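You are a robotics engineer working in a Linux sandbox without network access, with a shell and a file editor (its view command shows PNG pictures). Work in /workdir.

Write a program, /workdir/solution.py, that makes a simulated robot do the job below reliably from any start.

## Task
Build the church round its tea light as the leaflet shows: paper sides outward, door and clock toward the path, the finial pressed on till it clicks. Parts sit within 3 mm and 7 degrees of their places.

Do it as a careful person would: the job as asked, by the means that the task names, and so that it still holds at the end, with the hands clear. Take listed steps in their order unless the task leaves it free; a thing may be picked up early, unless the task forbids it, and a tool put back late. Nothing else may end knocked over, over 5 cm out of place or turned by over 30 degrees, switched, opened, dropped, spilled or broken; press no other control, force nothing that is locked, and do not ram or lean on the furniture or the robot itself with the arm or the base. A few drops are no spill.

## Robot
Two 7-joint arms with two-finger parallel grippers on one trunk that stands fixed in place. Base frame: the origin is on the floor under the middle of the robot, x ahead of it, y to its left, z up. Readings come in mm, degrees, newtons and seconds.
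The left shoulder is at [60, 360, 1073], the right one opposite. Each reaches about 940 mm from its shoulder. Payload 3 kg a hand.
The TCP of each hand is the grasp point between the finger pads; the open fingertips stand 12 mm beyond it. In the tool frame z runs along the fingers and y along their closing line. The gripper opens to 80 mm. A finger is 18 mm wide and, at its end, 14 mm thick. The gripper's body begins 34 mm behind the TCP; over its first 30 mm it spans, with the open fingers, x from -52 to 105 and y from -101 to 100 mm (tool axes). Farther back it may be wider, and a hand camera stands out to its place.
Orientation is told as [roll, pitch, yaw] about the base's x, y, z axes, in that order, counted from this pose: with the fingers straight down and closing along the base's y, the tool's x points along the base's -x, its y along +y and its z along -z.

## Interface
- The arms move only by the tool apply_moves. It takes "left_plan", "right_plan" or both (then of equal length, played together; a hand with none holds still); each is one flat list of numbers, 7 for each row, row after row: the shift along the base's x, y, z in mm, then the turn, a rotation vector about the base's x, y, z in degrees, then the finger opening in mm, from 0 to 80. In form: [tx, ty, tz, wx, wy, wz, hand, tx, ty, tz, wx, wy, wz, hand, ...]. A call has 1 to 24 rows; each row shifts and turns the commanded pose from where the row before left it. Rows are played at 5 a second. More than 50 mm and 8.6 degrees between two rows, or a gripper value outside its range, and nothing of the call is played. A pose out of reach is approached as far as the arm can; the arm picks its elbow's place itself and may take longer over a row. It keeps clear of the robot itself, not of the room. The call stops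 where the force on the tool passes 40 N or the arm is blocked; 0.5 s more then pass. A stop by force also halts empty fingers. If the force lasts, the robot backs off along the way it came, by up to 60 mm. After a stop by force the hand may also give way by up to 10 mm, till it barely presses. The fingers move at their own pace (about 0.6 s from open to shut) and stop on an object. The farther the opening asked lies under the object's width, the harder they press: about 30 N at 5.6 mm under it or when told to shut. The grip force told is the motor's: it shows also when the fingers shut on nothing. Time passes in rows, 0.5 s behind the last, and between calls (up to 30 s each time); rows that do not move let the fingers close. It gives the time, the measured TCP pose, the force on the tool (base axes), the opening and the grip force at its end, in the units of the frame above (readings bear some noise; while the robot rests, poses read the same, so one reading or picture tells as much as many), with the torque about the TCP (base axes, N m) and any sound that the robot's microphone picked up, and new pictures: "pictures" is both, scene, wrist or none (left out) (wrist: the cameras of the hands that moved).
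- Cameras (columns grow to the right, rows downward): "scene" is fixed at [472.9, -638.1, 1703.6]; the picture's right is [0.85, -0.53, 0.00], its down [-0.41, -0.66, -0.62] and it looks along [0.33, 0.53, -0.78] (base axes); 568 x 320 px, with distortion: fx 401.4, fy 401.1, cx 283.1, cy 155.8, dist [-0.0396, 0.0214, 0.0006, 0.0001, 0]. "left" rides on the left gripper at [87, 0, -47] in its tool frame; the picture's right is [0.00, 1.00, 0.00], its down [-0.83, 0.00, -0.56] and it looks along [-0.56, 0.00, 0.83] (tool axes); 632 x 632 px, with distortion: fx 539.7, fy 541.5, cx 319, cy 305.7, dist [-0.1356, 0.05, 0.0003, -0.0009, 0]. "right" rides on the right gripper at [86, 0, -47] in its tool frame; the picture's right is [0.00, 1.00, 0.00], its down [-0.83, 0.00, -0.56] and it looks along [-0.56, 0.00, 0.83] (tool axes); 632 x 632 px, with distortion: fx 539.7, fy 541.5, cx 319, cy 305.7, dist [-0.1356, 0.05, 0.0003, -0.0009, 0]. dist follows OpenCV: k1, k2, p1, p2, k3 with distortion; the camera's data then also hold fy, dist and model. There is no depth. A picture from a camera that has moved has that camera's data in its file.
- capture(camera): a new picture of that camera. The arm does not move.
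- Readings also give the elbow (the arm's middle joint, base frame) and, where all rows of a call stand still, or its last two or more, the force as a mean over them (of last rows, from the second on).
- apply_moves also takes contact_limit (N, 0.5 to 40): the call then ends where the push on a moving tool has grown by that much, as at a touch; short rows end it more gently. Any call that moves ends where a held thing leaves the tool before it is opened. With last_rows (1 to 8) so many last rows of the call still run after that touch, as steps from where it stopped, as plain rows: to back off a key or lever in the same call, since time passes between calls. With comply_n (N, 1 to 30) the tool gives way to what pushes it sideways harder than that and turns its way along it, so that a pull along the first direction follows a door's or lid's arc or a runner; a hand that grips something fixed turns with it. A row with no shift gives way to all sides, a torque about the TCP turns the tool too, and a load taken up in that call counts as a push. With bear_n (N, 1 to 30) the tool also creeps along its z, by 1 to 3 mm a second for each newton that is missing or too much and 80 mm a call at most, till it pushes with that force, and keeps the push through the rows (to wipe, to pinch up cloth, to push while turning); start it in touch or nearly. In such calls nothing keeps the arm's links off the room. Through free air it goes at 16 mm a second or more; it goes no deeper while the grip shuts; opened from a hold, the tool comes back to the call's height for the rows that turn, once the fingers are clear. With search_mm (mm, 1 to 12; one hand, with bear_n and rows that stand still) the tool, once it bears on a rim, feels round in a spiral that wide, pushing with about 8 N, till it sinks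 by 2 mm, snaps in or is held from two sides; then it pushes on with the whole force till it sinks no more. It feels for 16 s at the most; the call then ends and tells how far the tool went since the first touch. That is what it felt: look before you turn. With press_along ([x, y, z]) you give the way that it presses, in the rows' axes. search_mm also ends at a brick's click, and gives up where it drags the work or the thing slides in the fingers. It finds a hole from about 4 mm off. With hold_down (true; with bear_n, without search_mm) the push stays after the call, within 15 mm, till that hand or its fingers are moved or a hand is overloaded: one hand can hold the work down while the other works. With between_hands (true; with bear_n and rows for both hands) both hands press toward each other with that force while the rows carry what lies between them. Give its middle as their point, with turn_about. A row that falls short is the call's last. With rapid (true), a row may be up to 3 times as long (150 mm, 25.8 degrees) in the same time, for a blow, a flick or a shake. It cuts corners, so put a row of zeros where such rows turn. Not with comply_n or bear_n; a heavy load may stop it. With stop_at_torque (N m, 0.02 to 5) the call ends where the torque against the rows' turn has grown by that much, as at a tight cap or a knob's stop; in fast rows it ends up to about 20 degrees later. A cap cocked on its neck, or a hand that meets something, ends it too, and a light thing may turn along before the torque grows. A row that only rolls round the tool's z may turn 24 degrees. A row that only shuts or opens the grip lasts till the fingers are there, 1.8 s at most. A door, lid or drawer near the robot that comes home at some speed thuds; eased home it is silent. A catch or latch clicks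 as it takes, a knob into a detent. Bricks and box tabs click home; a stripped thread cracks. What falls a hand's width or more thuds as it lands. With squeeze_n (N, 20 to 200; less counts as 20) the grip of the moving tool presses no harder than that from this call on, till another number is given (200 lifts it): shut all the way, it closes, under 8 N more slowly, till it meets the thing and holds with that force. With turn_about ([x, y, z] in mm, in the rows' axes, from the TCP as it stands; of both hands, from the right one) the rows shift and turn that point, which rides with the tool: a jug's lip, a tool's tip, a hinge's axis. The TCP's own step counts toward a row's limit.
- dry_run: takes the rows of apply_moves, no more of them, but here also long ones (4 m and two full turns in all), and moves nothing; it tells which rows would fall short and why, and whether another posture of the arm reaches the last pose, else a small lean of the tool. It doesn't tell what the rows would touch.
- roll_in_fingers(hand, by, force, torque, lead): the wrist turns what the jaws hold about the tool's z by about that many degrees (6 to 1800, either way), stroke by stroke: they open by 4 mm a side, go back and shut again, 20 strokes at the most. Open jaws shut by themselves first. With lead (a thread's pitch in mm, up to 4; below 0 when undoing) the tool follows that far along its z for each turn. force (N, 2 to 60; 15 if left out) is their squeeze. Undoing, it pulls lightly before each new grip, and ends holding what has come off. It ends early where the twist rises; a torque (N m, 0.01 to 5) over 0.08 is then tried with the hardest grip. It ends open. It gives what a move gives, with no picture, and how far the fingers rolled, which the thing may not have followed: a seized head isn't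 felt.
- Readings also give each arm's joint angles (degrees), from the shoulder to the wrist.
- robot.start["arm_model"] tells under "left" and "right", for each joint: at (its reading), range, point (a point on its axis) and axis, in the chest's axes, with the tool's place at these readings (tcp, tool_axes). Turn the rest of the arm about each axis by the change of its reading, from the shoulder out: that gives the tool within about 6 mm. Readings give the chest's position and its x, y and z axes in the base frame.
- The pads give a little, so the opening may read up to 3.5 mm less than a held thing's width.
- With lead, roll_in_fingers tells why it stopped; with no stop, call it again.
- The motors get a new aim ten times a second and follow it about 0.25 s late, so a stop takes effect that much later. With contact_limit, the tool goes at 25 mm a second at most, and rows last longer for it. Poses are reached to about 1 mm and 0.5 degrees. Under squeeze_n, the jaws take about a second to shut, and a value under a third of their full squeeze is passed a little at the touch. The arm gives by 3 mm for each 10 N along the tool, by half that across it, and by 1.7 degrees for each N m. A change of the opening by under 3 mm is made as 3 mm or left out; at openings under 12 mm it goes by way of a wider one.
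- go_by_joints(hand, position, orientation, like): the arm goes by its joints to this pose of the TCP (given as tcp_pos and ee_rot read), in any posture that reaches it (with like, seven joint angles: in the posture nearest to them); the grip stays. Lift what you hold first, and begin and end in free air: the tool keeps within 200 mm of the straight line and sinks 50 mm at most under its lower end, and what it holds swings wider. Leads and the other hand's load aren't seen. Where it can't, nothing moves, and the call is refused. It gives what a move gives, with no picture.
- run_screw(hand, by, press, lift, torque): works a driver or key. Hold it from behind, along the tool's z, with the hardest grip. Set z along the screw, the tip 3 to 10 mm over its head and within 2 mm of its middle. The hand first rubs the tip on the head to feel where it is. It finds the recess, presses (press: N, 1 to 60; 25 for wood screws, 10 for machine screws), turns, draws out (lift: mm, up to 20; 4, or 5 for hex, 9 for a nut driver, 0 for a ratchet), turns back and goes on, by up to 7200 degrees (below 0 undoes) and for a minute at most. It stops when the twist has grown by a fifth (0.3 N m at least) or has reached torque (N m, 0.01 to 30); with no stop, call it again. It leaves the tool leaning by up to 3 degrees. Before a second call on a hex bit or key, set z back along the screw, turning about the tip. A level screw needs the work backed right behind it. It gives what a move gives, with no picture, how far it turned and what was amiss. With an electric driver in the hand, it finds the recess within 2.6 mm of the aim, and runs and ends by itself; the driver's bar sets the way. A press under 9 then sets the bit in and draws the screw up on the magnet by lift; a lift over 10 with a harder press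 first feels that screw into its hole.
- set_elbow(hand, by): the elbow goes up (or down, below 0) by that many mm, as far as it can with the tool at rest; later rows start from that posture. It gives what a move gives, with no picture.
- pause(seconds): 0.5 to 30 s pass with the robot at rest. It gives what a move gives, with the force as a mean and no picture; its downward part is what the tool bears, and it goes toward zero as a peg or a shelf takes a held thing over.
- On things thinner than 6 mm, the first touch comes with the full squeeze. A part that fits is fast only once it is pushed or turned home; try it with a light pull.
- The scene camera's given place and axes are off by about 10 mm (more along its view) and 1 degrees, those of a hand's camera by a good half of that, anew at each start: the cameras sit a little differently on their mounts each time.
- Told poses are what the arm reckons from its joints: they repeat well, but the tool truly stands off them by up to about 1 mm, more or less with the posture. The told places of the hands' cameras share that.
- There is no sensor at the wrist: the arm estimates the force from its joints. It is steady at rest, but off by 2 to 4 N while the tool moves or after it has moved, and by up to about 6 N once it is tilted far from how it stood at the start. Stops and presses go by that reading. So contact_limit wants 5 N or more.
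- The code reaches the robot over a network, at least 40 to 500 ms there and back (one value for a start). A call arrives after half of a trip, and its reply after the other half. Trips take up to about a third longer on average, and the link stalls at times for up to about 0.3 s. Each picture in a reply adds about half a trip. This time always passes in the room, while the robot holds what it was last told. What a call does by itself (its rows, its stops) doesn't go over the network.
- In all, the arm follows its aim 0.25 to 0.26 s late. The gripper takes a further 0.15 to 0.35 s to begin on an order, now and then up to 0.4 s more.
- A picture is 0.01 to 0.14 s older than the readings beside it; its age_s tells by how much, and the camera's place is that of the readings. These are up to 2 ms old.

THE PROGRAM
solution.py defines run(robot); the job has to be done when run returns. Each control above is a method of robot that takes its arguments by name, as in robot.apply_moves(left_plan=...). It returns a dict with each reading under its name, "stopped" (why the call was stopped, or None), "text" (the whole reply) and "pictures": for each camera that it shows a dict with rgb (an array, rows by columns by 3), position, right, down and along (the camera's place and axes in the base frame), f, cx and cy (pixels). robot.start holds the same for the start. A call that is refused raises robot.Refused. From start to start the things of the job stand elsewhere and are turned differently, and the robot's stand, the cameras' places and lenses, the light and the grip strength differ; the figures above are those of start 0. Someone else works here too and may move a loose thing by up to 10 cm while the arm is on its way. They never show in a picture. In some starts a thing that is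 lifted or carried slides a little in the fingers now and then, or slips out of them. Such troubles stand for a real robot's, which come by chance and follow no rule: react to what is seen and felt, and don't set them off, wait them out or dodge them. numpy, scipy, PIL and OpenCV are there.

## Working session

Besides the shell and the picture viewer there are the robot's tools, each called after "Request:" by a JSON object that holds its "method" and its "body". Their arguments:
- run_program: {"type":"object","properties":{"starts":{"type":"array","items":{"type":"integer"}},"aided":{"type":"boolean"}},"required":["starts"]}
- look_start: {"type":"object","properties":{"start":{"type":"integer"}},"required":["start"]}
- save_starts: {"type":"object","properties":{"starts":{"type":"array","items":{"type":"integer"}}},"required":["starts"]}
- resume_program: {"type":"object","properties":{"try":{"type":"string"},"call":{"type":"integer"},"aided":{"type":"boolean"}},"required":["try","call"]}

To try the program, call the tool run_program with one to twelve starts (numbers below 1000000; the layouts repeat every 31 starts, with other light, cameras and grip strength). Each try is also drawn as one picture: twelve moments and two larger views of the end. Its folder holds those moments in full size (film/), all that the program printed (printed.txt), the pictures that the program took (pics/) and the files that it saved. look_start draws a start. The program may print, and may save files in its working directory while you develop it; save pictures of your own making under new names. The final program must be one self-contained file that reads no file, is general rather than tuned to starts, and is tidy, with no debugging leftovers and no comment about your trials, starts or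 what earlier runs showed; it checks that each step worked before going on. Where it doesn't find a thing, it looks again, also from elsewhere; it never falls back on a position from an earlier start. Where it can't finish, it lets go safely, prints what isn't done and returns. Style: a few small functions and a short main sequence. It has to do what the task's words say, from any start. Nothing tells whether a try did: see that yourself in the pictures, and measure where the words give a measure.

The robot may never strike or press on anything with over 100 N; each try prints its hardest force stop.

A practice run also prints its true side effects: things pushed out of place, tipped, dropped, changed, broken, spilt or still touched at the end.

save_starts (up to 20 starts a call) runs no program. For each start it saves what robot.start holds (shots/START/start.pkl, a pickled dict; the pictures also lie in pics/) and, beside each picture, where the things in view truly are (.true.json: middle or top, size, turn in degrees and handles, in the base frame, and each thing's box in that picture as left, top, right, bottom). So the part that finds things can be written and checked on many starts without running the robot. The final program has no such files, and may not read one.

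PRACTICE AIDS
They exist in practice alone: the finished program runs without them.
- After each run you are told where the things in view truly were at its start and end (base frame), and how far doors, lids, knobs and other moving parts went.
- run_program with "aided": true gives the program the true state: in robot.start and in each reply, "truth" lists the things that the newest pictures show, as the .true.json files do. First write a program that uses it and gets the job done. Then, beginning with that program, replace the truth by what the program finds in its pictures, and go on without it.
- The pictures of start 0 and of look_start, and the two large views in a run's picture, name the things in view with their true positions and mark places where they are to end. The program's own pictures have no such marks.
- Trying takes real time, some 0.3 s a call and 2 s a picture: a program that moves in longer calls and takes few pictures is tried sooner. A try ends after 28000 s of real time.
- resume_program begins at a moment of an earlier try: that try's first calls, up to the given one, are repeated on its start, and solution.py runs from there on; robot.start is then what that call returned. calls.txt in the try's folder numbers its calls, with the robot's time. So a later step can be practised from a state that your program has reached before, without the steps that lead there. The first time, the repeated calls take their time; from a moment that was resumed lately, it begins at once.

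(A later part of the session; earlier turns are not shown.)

```bash
cd /workdir && sed -n 860,1300p solution.py
```

```text
        angles = Rotation.from_matrix((tool @ DOWN)[:3, :3]).as_euler("xyz", degrees=True)
        try:
            reply = self.robot.go_by_joints(hand=self.name, position=tool[:3, 3].tolist(),
                                            orientation=angles.tolist(), like=joints.tolist())
            self.aim = tool
            self.read(reply)
        except self.robot.Refused:
            self.trace(self.chain.forward(np.linspace(self.joints, joints, int(far / 1.5) + 3)[1:])[0])
        if self.reply["stopped"]:
            self.bumps = np.vstack([self.bumps, self.joints])
            raise Trouble(f"the {self.name} arm met something")

        self.grip = float(np.clip(opening, 0, 80))
        self.trace([self.aim])

    def look(self):
        self.trace([self.aim] * 2, pictures="wrist")
        picture = self.reply["pictures"].get(self.name) or self.robot.capture(camera=self.name)["pictures"][self.name]
        return View(picture, self.tool, self.mount, [(hand_shape(round(self.opening), False), self.tool)])


# ---------------------------------------------------------------- planning


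class Room:
    """The heights of what stands on the table, on a 1 mm grid. What is clear of it is clear from above, too."""

    def __init__(self, table, placed):
        solids = [(solid, T) for shape, T in placed for solid in shape.solids]
        corners = np.vstack([carry(T, solid.corners) for solid, T in solids] + [np.zeros(3)])[:, :2]
        self.origin = np.floor(corners.min(0)) - 40
        heights = np.full((np.ceil(corners.max(0)) + 40 - self.origin).astype(int), table, np.float32)
        for solid, T in solids:
            cells = carry(T, solid.corners)[:, :2] - self.origin
            (x0, y0), (x1, y1) = cells.min(0).astype(int), cells.max(0).astype(int) + 2
            a, b, c, d = (solid.planes @ inv(T)).T
            x, y = np.meshgrid(np.arange(x0, x1) + self.origin[0], np.arange(y0, y1) + self.origin[1], indexing="ij")
            z = (0.3 - a * x[..., None] - b * y[..., None] - d) / np.where(abs(c) < 1e-6, 1e-6, c)
            top, bottom = z[..., c > -1e-6].min(2), z[..., c <= -1e-6].max(2)
            heights[x0:x1, y0:y1] = np.maximum(heights[x0:x1, y0:y1], np.where(top >= bottom, top, table))
        self.table, self.maps = table, {0: heights}

    def heights(self, points, margin):
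        """The heights under points, with all things grown by the margin."""
        if margin not in self.maps:
            self.maps[margin] = cv2.dilate(self.maps[0], disc(margin)) + 0.7 * margin
        cells = np.rint(points[..., :2] - self.origin).astype(int).clip(0, np.array(self.maps[0].shape) - 1)
        return self.maps[margin][cells[..., 0], cells[..., 1]]

    def hits(self, points, margin):
        """Per row of points, whether one of them comes closer to something than the margin."""
        return (points[..., 2] < self.heights(points, margin)).any(-1)

    def crowding(self, tools, opening):
        """How tight the hand stands at each tool pose: 0 with room to spare, infinite where it would touch."""
        solids = hand_shape(round(opening)).solids
        fingers, body = spread(tools, skins(solids[:4], 3)), spread(tools, skins(solids[4:], 7))
        tight = self.hits(fingers, 3) + 1.0 * self.hits(body, 7) + self.hits(body, 15)
        tight += body[..., 2].min(1) < self.table + 24
        return np.where(self.hits(fingers, 1) | self.hits(body, 4), np.inf, 0.7 * tight)

    def blocks(self, arm, joints, margin):
        """In which postures the arm, its hand or its load come closer to something than the margin."""
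        tools, links = arm.chain.outline(joints)
        points = skins(hand_shape(round(arm.opening)).solids, 10)
        if arm.load:
            points = np.vstack([points, carry(arm.hold, skins(arm.load.shape.solids, 8))])
        bumped = (abs(joints[:, None] - arm.bumps).max(2) < 10).any(1)
        return bumped | self.hits(spread(tools, points), margin) | self.hits(links, 15 if margin > 8 else 8)


def rate(arm, room, tools, opening, rise):
    """Per tool pose, the cost of coming down to it from the height rise, and the posture at that height."""
    cost, postures = np.full(len(tools), np.inf), np.zeros((len(tools), 7))
    stretch = np.linalg.norm(tools[:, :3, 3] - 200 * tools[:, :3, 2] - arm.chain.points[0], axis=1)
    index = np.flatnonzero((abs(tools[:, 2, 1]) < 0.75) & (stretch < 830) & (arm.side * tools[:, 1, 3] > -260))
    cost[index] = room.crowding(tools[index], opening) + 8 * abs(tools[index, 2, 1])
    index = np.flatnonzero(cost < np.inf)
    if len(index):
        above = np.array([backed(tool, rise) for tool in tools[index]])
        high, strain = arm.chain.solve(above, lambda joints: room.hits(arm.chain.outline(joints)[1], 15))
        low, reached = arm.chain.follow(tools[index], high)
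        reached &= ~room.hits(arm.chain.outline(low)[1], 15)
        cost[index] += np.where(reached, (strain + arm.chain.strain(low)) / 2, np.inf)
        postures[index] = high
    return cost, postures


def grasp_options(arm, room, choice, poses, spare, rise):
    """For each grip of a choice, on a part that counts as standing at any of the poses: the least cost,
    the tool pose and the posture above it."""
    tools = poses @ np.array([grip.pose for grip in choice])[:, None]
    cost, postures = rate(arm, room, tools.reshape(-1, 4, 4), min(80, choice[0].width + 2 * spare), rise)
    best = cost.reshape(len(tools), -1).argmin(1) + np.arange(len(tools)) * len(poses)
    return cost[best], tools.reshape(-1, 4, 4)[best], postures[best]


def clearing(arm, room, joints):
    """The lowest tool pose and posture straight above a posture in which the arm stands clear."""
    tools = np.array([raised(arm.chain.forward(joints[None])[0][0], height) for height in range(0, 200, 10)])
    postures, reached = arm.chain.follow(tools, np.tile(joints, (len(tools), 1)))
    clear = reached & ~room.blocks(arm, postures, 12)
    best = clear.argmax() if clear.any() else max(0, reached.sum() - 1)
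    return tools[best], postures[best]


def route(arm, room, goal):
    """Postures that lead the arm from where it stands to the goal posture, clear of the room."""
    def line(a, b):
        return np.linspace(a, b, int(abs(b - a).max() / 1.5) + 8)

    def leaves(a, b, margin):
        blocked = room.blocks(arm, line(a, b), margin)
        return not blocked[blocked.argmin():].any()

    def lifts(joints):
        tool = arm.chain.forward(joints[None])[0][0]
        inward = unit((arm.chain.points[0] - tool[:3, 3]) * [1, 1, 0])
        ways = ((0, 0), (50, 0), (110, 0), (20, 70), (70, 70), (180, 30), (160, 150), (280, 100), (330, 250))
        targets = np.array([pose(up * UP + back * inward) @ tool for up, back in ways])
        postures = arm.chain.follow(targets, np.tile(joints, (len(ways), 1)))[0]
        return [(up + back, q) for (up, back), q in zip(ways, postures)
                if up == 0 or (q[3] > min(40, joints[3]) and leaves(joints, q, 3) and leaves(joints, q, 8))]

    ends = lifts(goal)
    pairs = sorted(((g + h, a, b) for g, a in lifts(arm.joints) for h, b in ends), key=first)
    for margin in (30, 12):
        for _, a, b in pairs:
            way = line(a, b)
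            heights = arm.chain.forward(way)[0][:, 2, 3]
            if heights.min() > min(heights[0], heights[-1]) - 40 and not room.blocks(arm, way, margin).any():
                return list(np.linspace(a, b, int(abs(b - a).max() / 60) + 2)) + [goal]
    raise Trouble("no free way for the arm")


# ---------------------------------------------------------------- the things on the table

Grip = collections.namedtuple("Grip", "pose width cost")
UPRIGHT = [np.eye(4)]
HALF_TURNS = [pose(), pose(yaw=180)]


def grips(width, height, tilts, yaws=(0,), out=0.0, y=0.0, cost=0.0):
    """Tool poses on a part. The wrist leans away from the camera for a positive tilt, and out shifts it that way."""
    return [Grip(pose((0, y, 0), yaw=yaw) @ pose((np.copysign(out, tilt), 0, height), pitch=tilt) @ DOWN,
                 width, cost + (tilt / 60) ** 2) for yaw in yaws for tilt in tilts]


def corner_grips(outline):
    """Grips by the faces, at all the corners of a wall."""
    corners = np.array([(x, 0, z) for x, z in outline], float)
    outs = unit(unit(corners - np.roll(corners, 1, 0)) + unit(corners - np.roll(corners, -1, 0)))
    return [Grip(pose(corner - 14 * out, pitch=np.degrees(np.arctan2(out[0], out[2])) + tilt) @ DOWN @ turn, 6, 1)
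            for corner, out in zip(corners, outs) for tilt in (-45, -22, 0, 22, 45) for turn in HALF_TURNS]


class Thing:
    """Something on the table. Its pose T is None while it is unknown or in a hand; on is what it rides on.
    A part goes depth deep into its seat, a pose on the base, which is measured on the thing named anchor.
    Tips are the angles by which it leans once it has fallen over. Each open finger keeps a spare room from it."""

    def __init__(self, name, shape, turns=1, grips=(), seat=None, depth=8, anchor="base", tips=()):
        self.name, self.shape, self.grips, self.tips = name, shape, grips, tips
        self.seat, self.depth, self.anchor = seat, depth, anchor
        self.turns = np.array([pose(yaw=360 * i / turns) for i in range(turns)])
        self.alike = 4 if shape is CLOCK else turns
        self.flat = shape in (WALL, BLUE_GABLE, DOOR_GABLE)
        self.spare = 5 if self.flat else 8
        self.T, self.on, self.last, self.lost, self.done, self.misses = None, None, None, False, False, 0

    @property
    def middle(self):
        """Where its middle was last."""
        return carry(self.last, self.shape.middle)

    def laid(self, turn):
        """An orientation, placed so that the thing rests on the level 0 with its middle over the origin."""
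        return pose(-np.r_[carry(turn, self.shape.middle)[:2], carry(turn, self.shape.corners)[:, 2].min()]) @ turn

    def falls(self, yaw):
        """The orientations in which it may come down, from a yaw on. A wall may also have sunk into a slot."""
        tips = [pose(pitch=tip) for tip in (0, *self.tips)]
        if self.flat:
            tips = [pose(roll=roll) @ tip for tip in tips for roll in (0, -25, 25, -55, 55)]
            tips += [pose(roll=roll) for roll in (-90, -72, 72, 90)] + [pose(pitch=-20), pose(pitch=20)]
            tips += [pose((0, 0, -12), pitch=pitch) for pitch in (0, -20, 20, -90, 90)]
        return [pose(yaw=yaw + step) @ tip
                for tip in tips for step in range(0, 360 if lean(tip) else 360 // self.alike, 15)]

    def grips_at(self, T):
        """The grips to choose from when it lies at T."""
        return self.grips + (corner_grips(OBLONG if self.shape is WALL else GABLE) if self.flat and lean(T) > 8 else [])


def kit():
    """The parts in the leaflet's order."""
    two, four, tilts, steep = (0, 180), (0, 90, 180, 270), (0, -15, 15, -30, 30, 45), (-45, -60, 60, -75, 75, -90, 90)
    light = grips(38, 21.5, (0,)) + grips(38, 23, tilts[1:]) + grips(38, 12, steep + (-120, 120), out=2, cost=2)
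    wall = (grips(6, 57, (0, -15, 15), two) + grips(6, 61, (-30, 30), two, 27.5) + grips(6, 60, (-40, 40), two, 24)
            + grips(6, 60, (50,), two, 21))
    gable = grips(6, 98, tilts[:5], two) + grips(6, 92, (-45, -38, 38, 45, 52, 60), two, 10)
    clock = grips(34, 19, tilts, four) + grips(34, 19, steep, four, 3, cost=1)
    belfry = grips(34, 38, tilts) + grips(34, 33, steep, out=3, cost=1)
    spire = (grips(34, 17, (-30, 30, 35, 40, 45), out=9)
             + grips(34, 16, (-62, -75, 77, -90, 90, -107, 107), out=4, cost=1))
    finial = grips(19, 18, (-90, -75, -60, -45, -20, 20, 45), out=6.5)
    tree = grips(36, 48, (-35, 35), out=3) + grips(36, 44, (-40, 40, -45, 45, 50)) + grips(36, 38, steep[1:], cost=2)
    return [
        Thing("tea light", TEA_LIGHT, 24, light, pose((0, 0, 13)), tips=(90, 136)),
        Thing("first window wall", WALL, 1, wall, pose((48, 0, 20), yaw=90), 62, tips=(-90, 90)),
        Thing("second window wall", WALL, 1, wall, pose((-48, 0, 20), yaw=-90), 62, tips=(-90, 90)),
        Thing("blue window gable", BLUE_GABLE, 1, gable, pose((0, 52, 20), yaw=180), 62, tips=(-90, 90, -135, 135)),
        Thing("red door gable", DOOR_GABLE, 1, gable, pose((0, -52, 20)), 62, tips=(-90, 90, -135, 135)),
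        Thing("roof", ROOF, 1, grips(34, 75, tilts, (90, 270), y=STUB), pose((0, 0, 85)), 12),
        Thing("clock block", CLOCK, 1, clock, pose((0, STUB, 168)), anchor="roof", tips=(90,)),
        Thing("belfry", BELFRY, 4, belfry, pose((0, STUB, 198)), anchor="clock block", tips=(90,)),
        Thing("spire", SPIRE, 4, spire, pose((0, STUB, 238)), anchor="belfry", tips=(107,)),
        Thing("finial", FINIAL, 24, finial, pose((0, STUB, 293)), anchor="spire", tips=(94,)),
        Thing("first tree", TREE, 24, tree, pose((98, -30, 13)), tips=(71,)),
        Thing("second tree", TREE, 24, tree, pose((-98, -30, 13)), tips=(71,))]


class Bench:
    """The arms, and all that is known of the table."""

    def __init__(self, robot):
        self.arms = [Arm(robot, "right"), Arm(robot, "left")]
        self.parts, self.base, self.holder = kit(), Thing("base", BASE), Thing("wall holder", HOLDER)
        self.things = [self.base, self.holder] + self.parts
        self.table, self.lookouts, self.places, self.clicked = 1000.0, {}, [], False

    def named(self, name):
        return next(thing for thing in self.things if thing.name == name)

    def other(self, arm):
        return self.arms[arm is self.arms[0]]

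    def standing(self, *but):
        return [(thing.shape, thing.T) for thing in self.things if thing.T is not None and thing not in but]

    def around(self, *but):
        """All that may hide something in a picture."""
        return self.standing(*but) + [(arm.load.shape, arm.tool @ arm.hold) for arm in self.arms if arm.load]

    def riders(self, thing):
        return [rider for rider in self.things if rider.on is thing and rider.T is not None]

    def whole(self, thing):
        """A thing's shape with all that rides on it. At first the holder is taken to be full."""
        if thing is self.holder and thing.T is None:
            return HOLDER.bearing([(WALL, pose((0, y, 6))) for y in SLOTS])
        return thing.shape.bearing([(rider.shape, inv(thing.T) @ rider.T) for rider in self.riders(thing)])

    def room(self, *but):
        return Room(self.table, self.standing(*but))

    def airspace(self):
        """The room for travel, in which the whole table counts as crowded with things of unknown place."""
        return Room(self.table + 125, self.standing())

    def shift(self, thing, T):
        """Note a thing's new pose; what rides on it goes along."""
        for rider in self.riders(thing):
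            rider.T = rider.last = T @ inv(thing.T) @ rider.T
        thing.T, thing.last, thing.lost = T, T, False


# ---------------------------------------------------------------- moving about and looking

LOOKOUT = pose((560, 0, 1300), pitch=8) @ DOWN
EYE = np.array([[87.0, 0, -47]])


def posture_of(arm, tool):
    return arm.chain.solve(tool[None])[0][0]


def swing_over(arm, room, posture, opening=None):
    """Go up till the hand is clear, set the fingers, swing over, and come down into the posture."""
    above = clearing(arm, room, arm.joints)[0][2, 3] - arm.chain.forward(arm.joints[None])[0][0, 2, 3]
    if above > 1:
        arm.go(raised(arm.aim, above))
    if opening is not None:
        arm.set_grip(opening)
    for step in route(arm, room, clearing(arm, room, posture)[1]):
        arm.swing(step)
    goal = arm.chain.forward(posture[None])[0][0]
    if gap(arm.tool, goal)[0] > 4:
        arm.descend(goal)


def park(bench, arm):
    if not arm.parked:
        swing_over(arm, bench.airspace(), posture_of(arm, pose((330, arm.side * 520, 1300)) @ DOWN))
        arm.parked = True


def travel(bench, arm, posture, opening=None):
    """Bring one arm into a posture, with the other one out of its way."""
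    park(bench, bench.other(arm))
    arm.parked = False
    swing_over(arm, bench.airspace(), posture, opening)


def look_along(bench, bearing):
    """The picture from high up along a bearing, in degrees from straight ahead."""
    if bearing not in bench.lookouts:
        arm = bench.arms[bearing > 0]
        travel(bench, arm, posture_of(arm, pose(yaw=bearing) @ LOOKOUT))
        bench.lookouts[bearing] = arm.look()
    return bench.lookouts[bearing]


def sights(point, distance, tilts=(0, -25, 25), yaws=range(0, 360, 20)):
    """Tool poses from which the hand's camera looks at a point."""
    back = pose((0.56 * distance - 87, 0, 47 - 0.83 * distance))
    return np.array([pose(point, 0, tilt, yaw) @ DOWN @ back for tilt in tilts for yaw in yaws])


def look_at(bench, point, distance, worth):
    """A picture of a point, from the place in reach that the function worth rates best; none if there is none."""
    tools, room, options = sights(point, distance), bench.airspace(), []
    worths = np.array([worth(eye) for eye in spread(tools, EYE)[:, 0]])
    for arm in (arm for arm in bench.arms if arm.calibrated):
        cost, postures = rate(arm, room, tools, 80, 0)
        cost += arm.parked + 3 * bool(arm.load) - 6 * worths + np.where(room.blocks(arm, postures, 12), np.inf, 0)
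        options.append((cost.min(), arm, postures[cost.argmin()]))
    cost, arm, posture = min(options, key=first)
    if cost == np.inf:
        return []
    travel(bench, arm, posture, None if arm.load else 80)
    return [arm.look()]


def look_from(bench, side, point, distance):
    return look_at(bench, point, distance, lambda eye: unit(eye - point) @ unit(side))


def slant(point):
    """The side from which the robot sees a point at half a right angle."""
    return UP - unit(point * [1, 1, 0])


# ---------------------------------------------------------------- the survey

TIP = np.array([10.0, 0, 3])


def find_base(bench):
    for bearing in (-8, -28, -48, -68, 8, 28, 48, 68):
        view = look_along(bench, bearing)
        middle = view.ground([view.centre], 900)[0]
        for level in (0, 30, -30, 60, -60):
            for merit, T in find([view], BASE, UPRIGHT, 1, middle + level * UP, 300, [], 1, rise=15):
                if merit > 0.6 and view.inside(view.project(T[None, :3, 3]), 130)[0]:
                    bench.base.T, bench.table = T, T[2, 3]
                    return
    raise Trouble("the church's base is nowhere to be seen")


def find_leaflets(bench, views):
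    """Note the boards that stand behind the work, leaning away from the robot."""
    centre = bench.base.T[:3, 3]
    bench.things = [thing for thing in bench.things if thing.shape is not LEAFLET]
    for merit, T in find(views, LEAFLET, UPRIGHT, 1, centre, 700, bench.standing(), 5, 1):
        away = unit(T[:2, 3] - centre[:2]) + unit(T[:2, 3])
        if merit > 0.48 and T[:2, 1] @ unit(away) > 0.7:
            bench.things.append(Thing("leaflet", LEAFLET))
            bench.things[-1].T = T


def base_in(view, T):
    """The base's pose in the frame of a camera that has not been measured yet."""
    pivot, twists = pose(BASE.middle), grid((25, 25, 20, 0, 0, 3), (2.5, 2.5, 4, 1, 1, 1.5))
    starts = search([view], BASE, [T], pivot, twists, 3)
    T, share = best_fit([view], BASE, starts, pivot, (3, 3, 3, 1, 1, 1), (), (8, 6, 4, 3, 2, 2))
    return inv(view.camera) @ T


def tips_in(view, opening):
    """The point between the fingertips in the camera's frame, and the share of their edges that was found."""
    shape, view.blinds = tip_shape(opening), []
    starts = search([view], shape, [view.tool], pose(TIP), grid((3, 3, 3, 0, 0, 0), 0.5), 1.5, (), 2)
    T, share = best_fit([view], shape, starts, pose(TIP), (3, 3, 3, 0.2, 0.2, 0.2), (), (4, 3, 2, 2))
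    return carry(inv(view.camera) @ T, TIP), share


def adjust_mount(bench, arm, views, bases, tips):
    """Set the camera's mount and the base's pose so that all that was seen agrees; False if it cannot."""
    def unpack(x):
        return arm.mount @ twist(x[:6]), bench.base.T @ twist(np.r_[x[6:9], 0, 0, x[9]])

    def misses(x):
        mount, T = unpack(x)
        rows = [untwist(inv(T) @ view.tool @ mount @ seen) * [1, 1, 1, 3, 3, 3] for view, seen in zip(views, bases)]
        rows += [2 * (carry(mount, tip) - TIP) for tip in tips]
        return np.concatenate(rows + [x[:6] / 30, [x[8] * bench.other(arm).calibrated]])

    result = least_squares(misses, np.zeros(10), loss="soft_l1")
    if abs(result.fun[:-7]).max() > 3:
        return False
    arm.mount[:], bench.base.T = unpack(result.x)
    bench.table = bench.base.T[2, 3]
    return True


def calibrate(bench, arm):
    """Measure how the hand's camera sits on its mount, on the base from several sides and on the fingertips."""
    tools = sights(bench.base.T[:3, 3] + 40 * UP, 280)
    cost, postures = rate(arm, bench.airspace(), tools, 80, 0)
    if (cost < 2).sum() < 6:
        return
    chosen, views = [cost.argmin()], []
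    for _ in range(3):
        novelty = np.min([np.linalg.norm((tools - tools[i])[:, :3, :3] * [1, 0, 3], axis=(1, 2)) for i in chosen], 0)
        chosen.append(np.where(cost < 2, novelty - 0.3 * cost, -9).argmax())
    for i in sorted(chosen, key=lambda i: postures[i, 6]):
        travel(bench, arm, postures[i], None if views else 44)
        views.append(arm.look())
    bases = [base_in(view, bench.base.T) for view in views]
    if adjust_mount(bench, arm, views, bases, []):
        tips = [tips_in(view, arm.opening) for view in views]
        adjust_mount(bench, arm, views, bases, [tip for tip, share in tips if share > 0.6])
        arm.calibrated = True


def identify(bench, thing, poses, views):
    """Among poses of a painted part, the one at which its painting shows, or the only one not ruled out."""
    others, mark = bench.around(thing), thing.shape.marks[-1]
    for attempt in range(6):
        scores = [painted(views, thing.shape, T, others) for T in poses]
        left = [T for T, score in zip(poses, scores) if not 0 <= score < 0.15]
        if max(scores) > 0.38 or len(left) < 2:
            return left[0] if len(left) == 1 else poses[np.argmax(scores)]
        T = sorted(left, key=lambda T: -T[:2, 1] @ T[:2, 3])[attempt % len(left)]
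        views = views + look_at(bench, carry(T, mark.middle), 240 + 25 * attempt, lambda eye: unhidden(
            eye, facing(eye, thing.shape, T), others).sum() / len(thing.shape.dots[mark.paint]))
    raise Trouble(f"the front of the {thing.name} is not to be seen")
```

```bash
cd /workdir && sed -n 1300,1640p solution.py
```

```text
def empty_slots(bench, thing):
    taken = [carry(inv(bench.holder.T) @ T, shape.middle) for shape, T in bench.standing(thing, bench.holder)]
    free = [slot for slot in SLOTS if all(abs(x) > 60 or abs(y - slot) > 16 for x, y, _ in taken)]
    return [bench.holder.T @ pose((0, slot, 6)) @ turn for slot in free for turn in HALF_TURNS]


def seek(bench, thing, views, centre, radius, least):
    """Find a thing in pictures with a least merit, near a point or, for a wall, in the holder."""
    others = bench.around(thing, *bench.riders(thing))
    if thing.flat:
        slot = identify(bench, thing, empty_slots(bench, thing), views)
        near = best_views(views, carry(slot, thing.shape.middle), others)
        merit, T = locate(near, thing.shape, [slot], others, (4, 0, 0, 0, 0, 0), (2, 0.3, 0.3, 0.01, 0.01, 0.3))
        along = (inv(slot) @ T)[0, 3]
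        found = [(merit, slot @ pose((along if abs(along) > 2 else 0, 0, 0)))]
    else:
        rests = [thing.laid(pose(pitch=94))] * (thing.shape is FINIAL) + UPRIGHT
        found = find(views, bench.whole(thing), rests, thing.alike, np.r_[centre[:2], bench.table], radius, others, 9)
        found = [(merit, T) for merit, T in found if apart(thing.shape, T, others)]
    merit, T = found[0] if found else (0, None)
    if merit < (0.45 if thing.flat or thing is bench.holder else least):
        thing.last = T if merit > 0.45 else thing.last
        return False
    if thing.shape is CLOCK:
        T = identify(bench, thing, [T @ pose(yaw=yaw) for yaw in (0, 90, 180, 270)], views)
    bench.shift(thing, T)
    thing.on = bench.holder if thing.flat else None
    return True


def round_base(bench):
    places = [(330, 0), (-330, 0), (250, 170), (-250, 170), (450, 100), (-450, 100), (250, -70), (-250, -70)]
    return [carry(bench.base.T, (x, y, 0)) for x, y in places]


def hunt(bench, thing):
    """Look for a thing that stands as the kit was laid out: where it was last, then all round the base."""
    points = round_base(bench)
    if thing.flat or thing.last is not None:
        last = np.r_[(bench.holder if thing.flat else thing).middle[:2], bench.table]
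        points = [last] * 2 + sorted(points, key=lambda point: np.linalg.norm(point - last))[:0 if thing.flat else 8]
    for i, point in enumerate(points):
        views = look_from(bench, slant(point) if i % 2 else UP, point, 390)
        if views and seek(bench, thing, views, point, 260, 0.58):
            return
    raise Trouble(f"the {thing.name} is nowhere to be seen")


def look_round(bench, point, distance, bearings):
    """Pictures of a point from several sides, counted in degrees from the robot's."""
    return [view for yaw in bearings for view in look_from(bench, carry(pose(yaw=yaw), slant(point)), point, distance)]


def take_stock(bench, views):
    """Count those loose parts as lost that are not where the pictures should show them."""
    for part in bench.parts:
        if part.T is not None and part.on is None and not part.lost:
            near = [view for view in views if gap(view.camera, part.T)[0] < 520]
            paint, _, sight = likeness(near, part.shape, part.T, bench.around(part))
            part.lost = sight > 0.6 and paint < 0.15


def retrieve(bench, part):
    """Look for a part that may have fallen and lie anyhow: where it was last, round there, then all round the base."""
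    last, turns = np.r_[part.middle[:2], bench.table], part.falls(heading(bench.holder.T))
    room, others = bench.room(part), bench.around(part)
    ring = sorted(np.array(circle(200, 0, count=6)) + last, key=lambda point: -point[0])
    for point in [last] + ring + round_base(bench):
        views = look_round(bench, point + 15 * UP, 350, (-80, 0, 80))
        take_stock(bench, views)
        merit, T = rummage(views, part.shape, turns, point, 140, room, others) if views else (0, None)
        if merit > (0.42 if part.shape is TREE else 0.55):
            point = carry(T, part.shape.middle)
            views = best_views(views, point, others, 2) + look_round(bench, point, 260, (-45, 130))
            merit, T = rummage(views, part.shape, turns, point, 22, room, others)
            if merit > (0.55 if part.shape is TREE else 0.8 if part.flat else 0.7):
                fronts = [T @ pose(yaw=yaw) for yaw in range(0, 360, 180 if part.flat else 90)]
                bench.shift(part, identify(bench, part, fronts, views) if part.shape.marks else T)
                part.on = None
                return
    raise Trouble(f"the {part.name} is nowhere to be seen", weight=5)


def survey(bench):
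    """Find the base, measure both cameras on it, and find all the rest."""
    for arm in bench.arms:
        arm.go(raised(arm.tool, LOOKOUT[2, 3] - arm.tool[2, 3]), 30)
    find_base(bench)
    bearing = np.degrees(np.arctan2(bench.base.T[1, 3], bench.base.T[0, 3]))
    views = [look_along(bench, side * b) for side in (-1, 1) for b in range(8, 90, 20) if abs(side * b - bearing) < 38]
    find_leaflets(bench, views)
    for arm in bench.arms[::-1]:
        calibrate(bench, arm)
    if not any(arm.calibrated for arm in bench.arms):
        raise Trouble("no camera could be measured")
    bench.shift(bench.base, bench.base.T)
    find_leaflets(bench, views)
    order = [HOLDER, WALL, DOOR_GABLE, BLUE_GABLE, ROOF, SPIRE, BELFRY, TEA_LIGHT, FINIAL, CLOCK, TREE]
    for thing in sorted([bench.holder] + bench.parts, key=lambda thing: order.index(thing.shape)):
        if not seek(bench, thing, views, bench.base.T[:3, 3], 540, 0.65):
            hunt(bench, thing)
    bench.places = [part.T[:3, 3] for part in bench.parts]


# ---------------------------------------------------------------- measuring anew


def measure(bench, thing, views, span, rise=0):
    """The best pose of a thing within span of where it was, and how well its edges and its paints show there."""
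    shape, pivot, others = thing.shape, level_pivot(thing.shape, thing.T), bench.around(thing)
    if thing is bench.holder:
        shape, others = bench.whole(thing), bench.around(thing, *bench.riders(thing))
    turn = 0 if len(thing.turns) > 4 and lean(thing.T) < 20 else min(2 * span, 40 * span / np.ptp(shape.corners))
    starts = search(views, shape, [thing.T], pivot, grid((span, span, rise, 0, 0, turn), (1, 1, 2, 1, 1, 2)), 2, others)
    T, share = best_fit(views, shape, [thing.T] + starts, pivot, (3, 3, 0.3, 0.01, 0.01, 3), others)
    paint = likeness(views, shape, T, others)[0]
    return T, share, paint


def refit(bench, thing, views, span, least):
    """Measure a thing anew. It is lost if less than a least share of its edges shows; each miss asks for less."""
    if thing.shape is TREE:
        share, T = locate(views, TREE, [thing.T], bench.around(thing), (span, span, 0, 0, 0, 0))
    else:
        T, share, _ = measure(bench, thing, views, span)
    if share < least * 0.85 ** thing.misses:
        thing.misses += 1
        raise Lost(f"the {thing.name} is not where it was", thing, thing.on or thing)
    bench.shift(thing, T)


def settled(bench, thing, views):
    """Whether a part stands where it was put. Doubt is met with more pictures."""
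    middle, seen = carry(thing.T, thing.shape.middle), []
    outward = unit((middle - bench.base.T[:3, 3]) * [1, 1, 0])
    for side in (slant(middle) + outward, UP + outward, None):
        if views:
            for span in (0, 4):
                T, share, paint = measure(bench, thing, views, span, 2 * span)
                if share + paint > 1.1 and gap(T, thing.T)[0] < 3.5:
                    return True
                seen.append((share + paint, T))
        views = [] if side is None else look_from(bench, side, middle, 260)
    merit, T = max(seen, key=first, default=(0, thing.T))
    bench.shift(thing, T)
    thing.lost = merit < 1.1
    return False


# ---------------------------------------------------------------- planning a carry

Pick = collections.namedtuple("Pick", "arm grip start posture")
Put = collections.namedtuple("Put", "end posture seated")
PICK_RISE = 65
TIPPING = 24


def depth_of(thing, seated):
    return thing.depth if seated else 12 * thing.flat


def best_carry(bench, room, thing, start, end, seated):
    """The easiest way to take a part from one pose to another in one grip: its cost, the pick and the put."""
    best, choice, rise = (np.inf, None, None), thing.grips_at(start), depth_of(thing, seated) + 15
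    for arm in (arm for arm in bench.arms if arm.calibrated):
        picks, pick_tools, pick_postures = grasp_options(arm, room, choice, start @ thing.turns, thing.spare, PICK_RISE)
        if picks.min() < best[0]:
            puts, put_tools, put_postures = grasp_options(arm, room, choice, end @ thing.turns, 3.5, rise)
            cost = picks + puts + [grip.cost for grip in choice]
            i = cost.argmin()
            hold = inv(choice[i].pose)
            best = min(best, (cost[i], Pick(arm, choice[i], pick_tools[i] @ hold, pick_postures[i]),
                              Put(put_tools[i] @ hold, put_postures[i], seated)), key=first)
    return best


def stands(bench, room, thing, tip):
    """Free places where a part can be put, leaning by the angle tip: for a wall in the holder, else where
    the kit lay or on the base."""
    if thing.flat:
        rest = thing.laid(pose(pitch=tip)) @ pose((0, 0, 16 * (tip != 0 and thing.shape is not WALL)))
        return [slot @ rest for slot in empty_slots(bench, thing)]
    places = [(a + b) / 2 for a in bench.places for b in bench.places if np.linalg.norm(a - b) < 200]
    places = list({tuple(np.rint(place[:2] / 35)): np.r_[place[:2], bench.table] for place in places}.values())
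    places += [carry(bench.base.T, (x, y, 20)) for x in (-98, 98) for y in (20, 50) if tip == 0]
    back = unit(np.cross(thing.last[:3, 2], UP)) * (lean(thing.last) - tip)
    rest = thing.laid(twist(np.r_[0, 0, 0, back]) @ thing.last)
    yaws = range(0, 360 if tip else 360 // len(thing.turns), 45)
    poses = np.array([pose(place, yaw=yaw) @ rest for place in places for yaw in yaws])
    return list(poses[~room.hits(spread(raised(poses, 11), skins(thing.shape.solids, 8)), 14)])


def stand_tips(thing):
    """The angles at which a part may be put down. One that lay can be laid again or, if squat, left to tip upright."""
    if lean(thing.last) < 40:
        return (0,)
    return (0, *thing.tips[:1 + thing.flat]) + (TIPPING,) * (thing.shape in (TEA_LIGHT, CLOCK, BELFRY))


def direct_carry(bench, thing, seat):
    return best_carry(bench, bench.room(thing), thing, thing.T, seat, True)


def staged_carry(bench, thing, seat):
    """The carry to a stand from which another grip can take the part on to its seat."""
    room, best = bench.room(thing), (np.inf, None, None)
    options = [stand for tip in stand_tips(thing) for stand in stands(bench, room, thing, tip)]
    for tried, stand in enumerate(sorted(options, key=lambda T: gap(T, thing.T)[0] + gap(T, seat)[0])):
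        onward = best_carry(bench, room, thing, stand, seat, True)[0]
        if onward < best[0]:
            cost, pick_plan, put_plan = best_carry(bench, room, thing, thing.T, stand, False)
            best = min(best, (cost + onward, pick_plan, put_plan), key=first)
        if best[0] < 2 + tried / 2:
            break
    return best


def plan_carry(bench, thing):
    """The next pick and put for a part. It changes places with its like, if that one is easier to bring."""
    twins = [part for part in bench.parts if part.shape is thing.shape and not part.done]
    for planner in (direct_carry, staged_carry):
        cost, pick_plan, put_plan, twin = min(
            ((*planner(bench, twin, bench.base.T @ thing.seat), twin) for twin in twins), key=first)
        if cost < np.inf:
            thing.T, twin.T, thing.on, twin.on = twin.T, thing.T, twin.on, thing.on
            thing.last, twin.last = twin.last, thing.last
            return pick_plan, put_plan
    thing.spare = 4
    raise Lost("it is out of reach", thing, weight=3)


def plan_put(bench, arm, seated):
    """A put for the load as it is held now: into its seat, if that is asked for and in reach, else on a stand."""
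    thing, room = arm.load, bench.room()
    for tip in [None] * seated + list(stand_tips(thing)):
        ends = [bench.base.T @ thing.seat] if tip is None else stands(bench, room, thing, tip)
        ends = (np.reshape(ends, (-1, 1, 4, 4)) @ thing.turns).reshape(-1, 4, 4)
        ends = ends[abs((ends @ inv(arm.hold))[:, 2, 1]) < 0.45]
        cost, postures = rate(arm, room, ends @ inv(arm.hold), arm.opening + 7, depth_of(thing, tip is None) + 15)
        cost += np.linalg.norm(ends[:, :3, 3] - thing.middle, axis=1) / 100
        if cost.min(initial=np.inf) < np.inf:
            return Put(ends[cost.argmin()], postures[cost.argmin()], tip is None)
    raise Trouble("there is no place to put it")


# ---------------------------------------------------------------- holding

SHOW = pose((450, 0, 1290)) @ DOWN


def squared(tool, T, hold):
    """How a part that is seen at T sits in the fingers, which let it differ from hold only in the pads' plane."""
    return twist(untwist(inv(tool) @ T @ inv(hold)) * [1, 0, 1, 0, 1, 0]) @ hold


def fit_hold(arm, view, span):
    """The hold within span of the known one that best explains a picture, and the share of edges that was found."""
    shape, pivot, starts = arm.load.shape, inv(arm.hold), [arm.tool @ arm.hold]
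    fingers = [(hand_shape(round(arm.opening), False), arm.tool)]
    if span:
        guesses = [arm.tool @ twist(step) @ arm.hold for step in grid((span, 0, span, 0, 40, 0), (8, 1, 8, 1, 10, 1))]
        starts += search([view], shape, guesses, pivot, grid((4, 0, 4, 0, 5, 0), (1, 1, 1, 1, 2.5, 1)), 2, fingers, 5)
    T, share = best_fit([view], shape, starts, pivot, (3, 0.5, 3, 0.2, 3, 0.2), fingers)
    return squared(arm.tool, T, arm.hold), share


def watch_hold(arm, view):
    """Follow a slide of the load by the hand's own camera, which sees walls only edge-on and trees not well."""
    thing, edge_on = arm.load, arm.opening < 10
    if thing.shape is TREE:
        return
    hold, share = fit_hold(arm, view, 0)
    if share < 0.62 and not edge_on:
        hold, share = max((hold, share + 0.1), fit_hold(arm, view, 8), key=lambda pair: pair[1])
    off = max(gap(inv(hold), inv(arm.hold)))
    if share < (0.72 * 0.85 ** thing.misses if edge_on else 0.45) or off > (5 if edge_on else 7):
        thing.misses += edge_on
        raise Trouble("it has slid in the fingers")
    if share > 0.6 and off > 1 and not edge_on:
        arm.hold = hold


def measure_hold(bench, arm):
    """Measure how the load sits in the fingers; a wall or a tree is shown to the other hand's camera.
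    Gives whether the hold is still a sure one."""
    watcher = bench.other(arm)
    if watcher.calibrated and (arm.opening < 10 or arm.load.shape is TREE):
        travel(bench, arm, posture_of(arm, SHOW))
        sight = sights(carry(arm.tool @ arm.hold, arm.load.shape.middle), 290, [-50], [-90 * watcher.side])[0]
        watcher.parked = False
        swing_over(watcher, bench.airspace(), posture_of(watcher, sight))
        view = watcher.look()
    else:
        view = arm.look()
    hold, share = fit_hold(arm, view, 24 if arm.load.flat else 16 if arm.load.shape is TREE else 8)
    seen, slide = share > (0.55 if arm.load.flat else 0.4), gap(inv(hold), inv(arm.hold))
    if seen and max(slide) > 1.5:
        arm.hold = hold
    return seen and slide[0] < 10


# ---------------------------------------------------------------- picking and putting

NEAR_MISSES = (0, 2, -2, 4, -4)


def pick(bench, thing, plan):
    """Measure a part from above, take it and lift it."""
    arm, turn, hold, low = plan.arm, inv(thing.T) @ plan.start, inv(plan.grip.pose), carry(thing.T, 25 * UP)
    views = look_from(bench, slant(low), low, 210) if thing.shape is TREE else []
    travel(bench, arm, plan.posture, plan.grip.width + 2 * thing.spare)
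    views.append(arm.look())
    refit(bench, bench.holder if thing.on is bench.holder else thing, views, 10, 0.36 if thing.shape is TREE else 0.7)
    take_stock(bench, views)
    if any(part.lost for part in bench.parts):
        raise Trouble("a part has been moved")
    tool = thing.T @ turn @ plan.grip.pose
    if not all(arm.move(backed(tool, height), 5, contact_limit=8) for height in (45, 6, 0)):
        raise Lost("the fingers met something", thing, thing.on or thing)
    arm.set_grip(0)
    if not -4 < arm.opening - plan.grip.width < 2:
        raise Lost("the fingers did not close on it", thing, thing.on or thing)
    arm.load, arm.hold = thing, squared(arm.tool, thing.T @ turn, hold)
    thing.T, thing.on = None, None
    arm.go(raised(tool, PICK_RISE), 10)


def push_down(arm, level):
    """Go down gently till the tool is at a level or gets no farther; gives how far short it came to rest."""
    short = np.inf
    for _ in range(4):
        arm.move(raised(arm.aim, level - 2.5 - arm.aim[2, 3]), 3, contact_limit=7)
        before, short = short, arm.tool[2, 3] - level
        if short < 2 or before - short < 0.7:
            break
    return short


def lower(arm, tool, depth):
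    """Line the load up over the mouth of its place, feel through that, and go on till it is depth deep;
```

```bash
cd /workdir && sed -n 1640,1840p solution.py
```

```text
    """Line the load up over the mouth of its place, feel through that, and go on till it is depth deep;
    gives how far short it came to rest."""
    for height in (9, 6, 4, 3, 3, 3, 3):
        arm.descend(raised(tool, depth + height))
        if height < 5 and np.linalg.norm(((arm.tool - tool) @ arm.hold)[:2, 3]) < 0.45:
            break
    free = arm.push
    for _ in range(16):
        arm.move(raised(arm.aim, -1), 2)
        if arm.tool[2, 3] < tool[2, 3] + depth - 4:
            return push_down(arm, tool[2, 3])
        if arm.push > free + 6.5:
            break
    return max(arm.tool[2, 3] - tool[2, 3], depth - 4)


def insert(bench, arm, plan):
    """Measure the load's place and lower the load into it, feeling round it on a miss; gives the part's pose."""
    thing, depth = arm.load, depth_of(arm.load, plan.seated)
    anchor = bench.named(thing.anchor) if plan.seated else bench.holder
    place = inv(anchor.T) @ plan.end
    for miss in NEAR_MISSES[:5 if thing.shape is TREE else 3]:
        view = arm.look()
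        watch_hold(arm, view)
        refit(bench, anchor, [view], 4, 0.55)
        end = anchor.T @ place
        tool = pose(miss * np.cross(arm.tool[:3, 1], UP)) @ end @ inv(arm.hold)
        short = lower(arm, tool, depth)
        if short < min(5 + depth / 10, depth - 4.5):
            return end
        if short > depth + 2.5:
            break
        arm.go(raised(arm.aim, tool[2, 3] + depth + 15 - arm.aim[2, 3]), 5)
    raise Trouble("it does not go in")


def press(arm, floor, clicks):
    """Push down by small steps till the push is hard, the tool has sunk to the floor, or, which gives True,
    more than so many clicks have been heard."""
    for _ in range(24):
        if arm.clicks > clicks or arm.push > 28 or arm.tool[2, 3] < floor:
            break
        arm.move(raised(arm.aim, -1), 1)
    arm.move(raised(arm.aim, max(0, arm.push) / 5), 2)
    return arm.clicks > clicks


def let_go(arm):
    arm.load = None
    arm.set_grip(arm.opening + 9)
    arm.go(raised(arm.aim, 45), 10)


def put(bench, arm, plan):
    """Bring the load to its seat or to a stand, let it go, and see that it stands there."""
    thing, end = arm.load, plan.end
    travel(bench, arm, plan.posture)
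    clicks = arm.clicks
    if plan.seated or thing.flat:
        end = insert(bench, arm, plan)
    else:
        push_down(arm, (end @ inv(arm.hold))[2, 3] - 2)
    if thing.shape is FINIAL and plan.seated:
        bench.clicked = press(arm, (end @ inv(arm.hold))[2, 3] - 2, clicks)
    bench.shift(thing, end)
    thing.on = bench.base if plan.seated else bench.holder if thing.flat else None
    let_go(arm)
    view = arm.look()
    thing.lost = abs(lean(end) - TIPPING) < 5
    if plan.seated:
        thing.done = settled(bench, thing, [view])


def press_home(bench, finial):
    """Press the finial on with the shut fingers, their tips or their sides, till it clicks."""
    ways = [pose((0, 6, 42)) @ DOWN] + [pose((0, 6, 40), pitch=tilt) @ DOWN for tilt in (-90, 90)]
    tools, options = (finial.T @ finial.turns[:, None] @ np.array(ways)).reshape(-1, 4, 4), []
    for arm in (arm for arm in bench.arms if arm.calibrated):
        cost, postures = rate(arm, bench.room(finial), tools, 0, 25)
        options.append((cost.min() + arm.parked, arm, tools[cost.argmin()], postures[cost.argmin()]))
    cost, arm, tool, posture = min(options, key=first)
    if cost == np.inf:
        raise Trouble("its top is out of reach")
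    travel(bench, arm, posture, 0)
    clicks = arm.clicks
    arm.move(raised(tool, 1), 2, contact_limit=8)
    bench.clicked = press(arm, tool[2, 3] - 3, clicks)
    arm.go(raised(arm.aim, 25), 10)


# ---------------------------------------------------------------- the job


def back_off(bench):
    """After a mishap, bring the hands up, the empty ones open."""
    for arm in bench.arms:
        if not arm.parked:
            if not arm.load:
                arm.set_grip(max(arm.grip, arm.opening + 10))
            if arm.tool[2, 3] < bench.table + 340:
                arm.move(raised(arm.aim, 30), 10)


def regain(bench, thing):
    """Find a lost thing: a part on its seat, if it was last seen there, else wherever it is."""
    if thing.seat is None:
        return hunt(bench, thing)
    seat = bench.base.T @ thing.seat
    if np.linalg.norm((carry(seat, thing.shape.middle) - thing.middle)[:2]) < 15:
        bench.shift(thing, seat)
        thing.on, thing.done = bench.base, settled(bench, thing, [])
    if thing.lost:
        retrieve(bench, thing)


def advance(bench, part, mishaps):
    """Take the next step toward having a part in its seat; mishaps counts those with it so far."""
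    loaded = [arm for arm in bench.arms if arm.load]
    lost = [thing for thing in bench.things if thing.lost]
    if lost:
        regain(bench, lost[0])
    elif loaded:
        sure = measure_hold(bench, loaded[0])
        put(bench, loaded[0], plan_put(bench, loaded[0], sure and loaded[0].load is part and mishaps % 2 == 1))
    elif part.done:
        press_home(bench, part)
    else:
        pick_plan, put_plan = plan_carry(bench, part)
        if not put_plan.seated:
            take_stock(bench, look_from(bench, UP, put_plan.end[:3, 3], 400))
        pick(bench, part, pick_plan)
        put(bench, pick_plan.arm, put_plan)


def undone(bench):
    return [part for part in bench.parts if not part.done or (part.shape is FINIAL and not bench.clicked)]


def build(bench):
    """Seat the parts in their order, trying again after a mishap."""
    steps, mishaps = collections.Counter(), collections.Counter()
    while undone(bench):
        part = undone(bench)[0]
        steps[part] += 1
        try:
            advance(bench, part, mishaps[part])
        except Trouble as trouble:
            mishaps[part] += trouble.weight
            if mishaps[part] > 9:
                raise Trouble(f"{part.name}: {trouble}") from trouble
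            with contextlib.suppress(Lost):
                back_off(bench)
        if steps[part] > 24:
            raise Trouble(f"{part.name}: it does not stay in its place")


def review(bench):
    """Look once more at the finial, which tops all the tower, and at the first tree, and mend what is amiss."""
    for part in bench.named("finial"), bench.named("first tree"):
        part.lost, part.done = True, False
    build(bench)


def set_down(bench, arm):
    """Lay the load down on a free place where the kit lay."""
    room = bench.room()
    tools = np.array([pose(np.r_[place[:2], bench.table + 20]) @ DOWN for place in bench.places])
    cost, postures = rate(arm, room, tools, 80, 130)
    if cost.min() < np.inf:
        travel(bench, arm, postures[cost.argmin()])
        arm.move(tools[cost.argmin()], 3, contact_limit=7)
        let_go(arm)


def clear_hands(bench):
    for arm in sorted(bench.arms, key=lambda arm: arm.parked):
        with contextlib.suppress(Trouble):
            if arm.load:
                set_down(bench, arm)
    for arm in bench.arms:
        with contextlib.suppress(Trouble):
            park(bench, arm)


def run(robot):
    bench = Bench(robot)
    try:
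        survey(bench)
        build(bench)
        review(bench)
    except Trouble as trouble:
        print(f"Not done: {', '.join(part.name for part in undone(bench))} ({trouble}).")
    clear_hands(bench)
```

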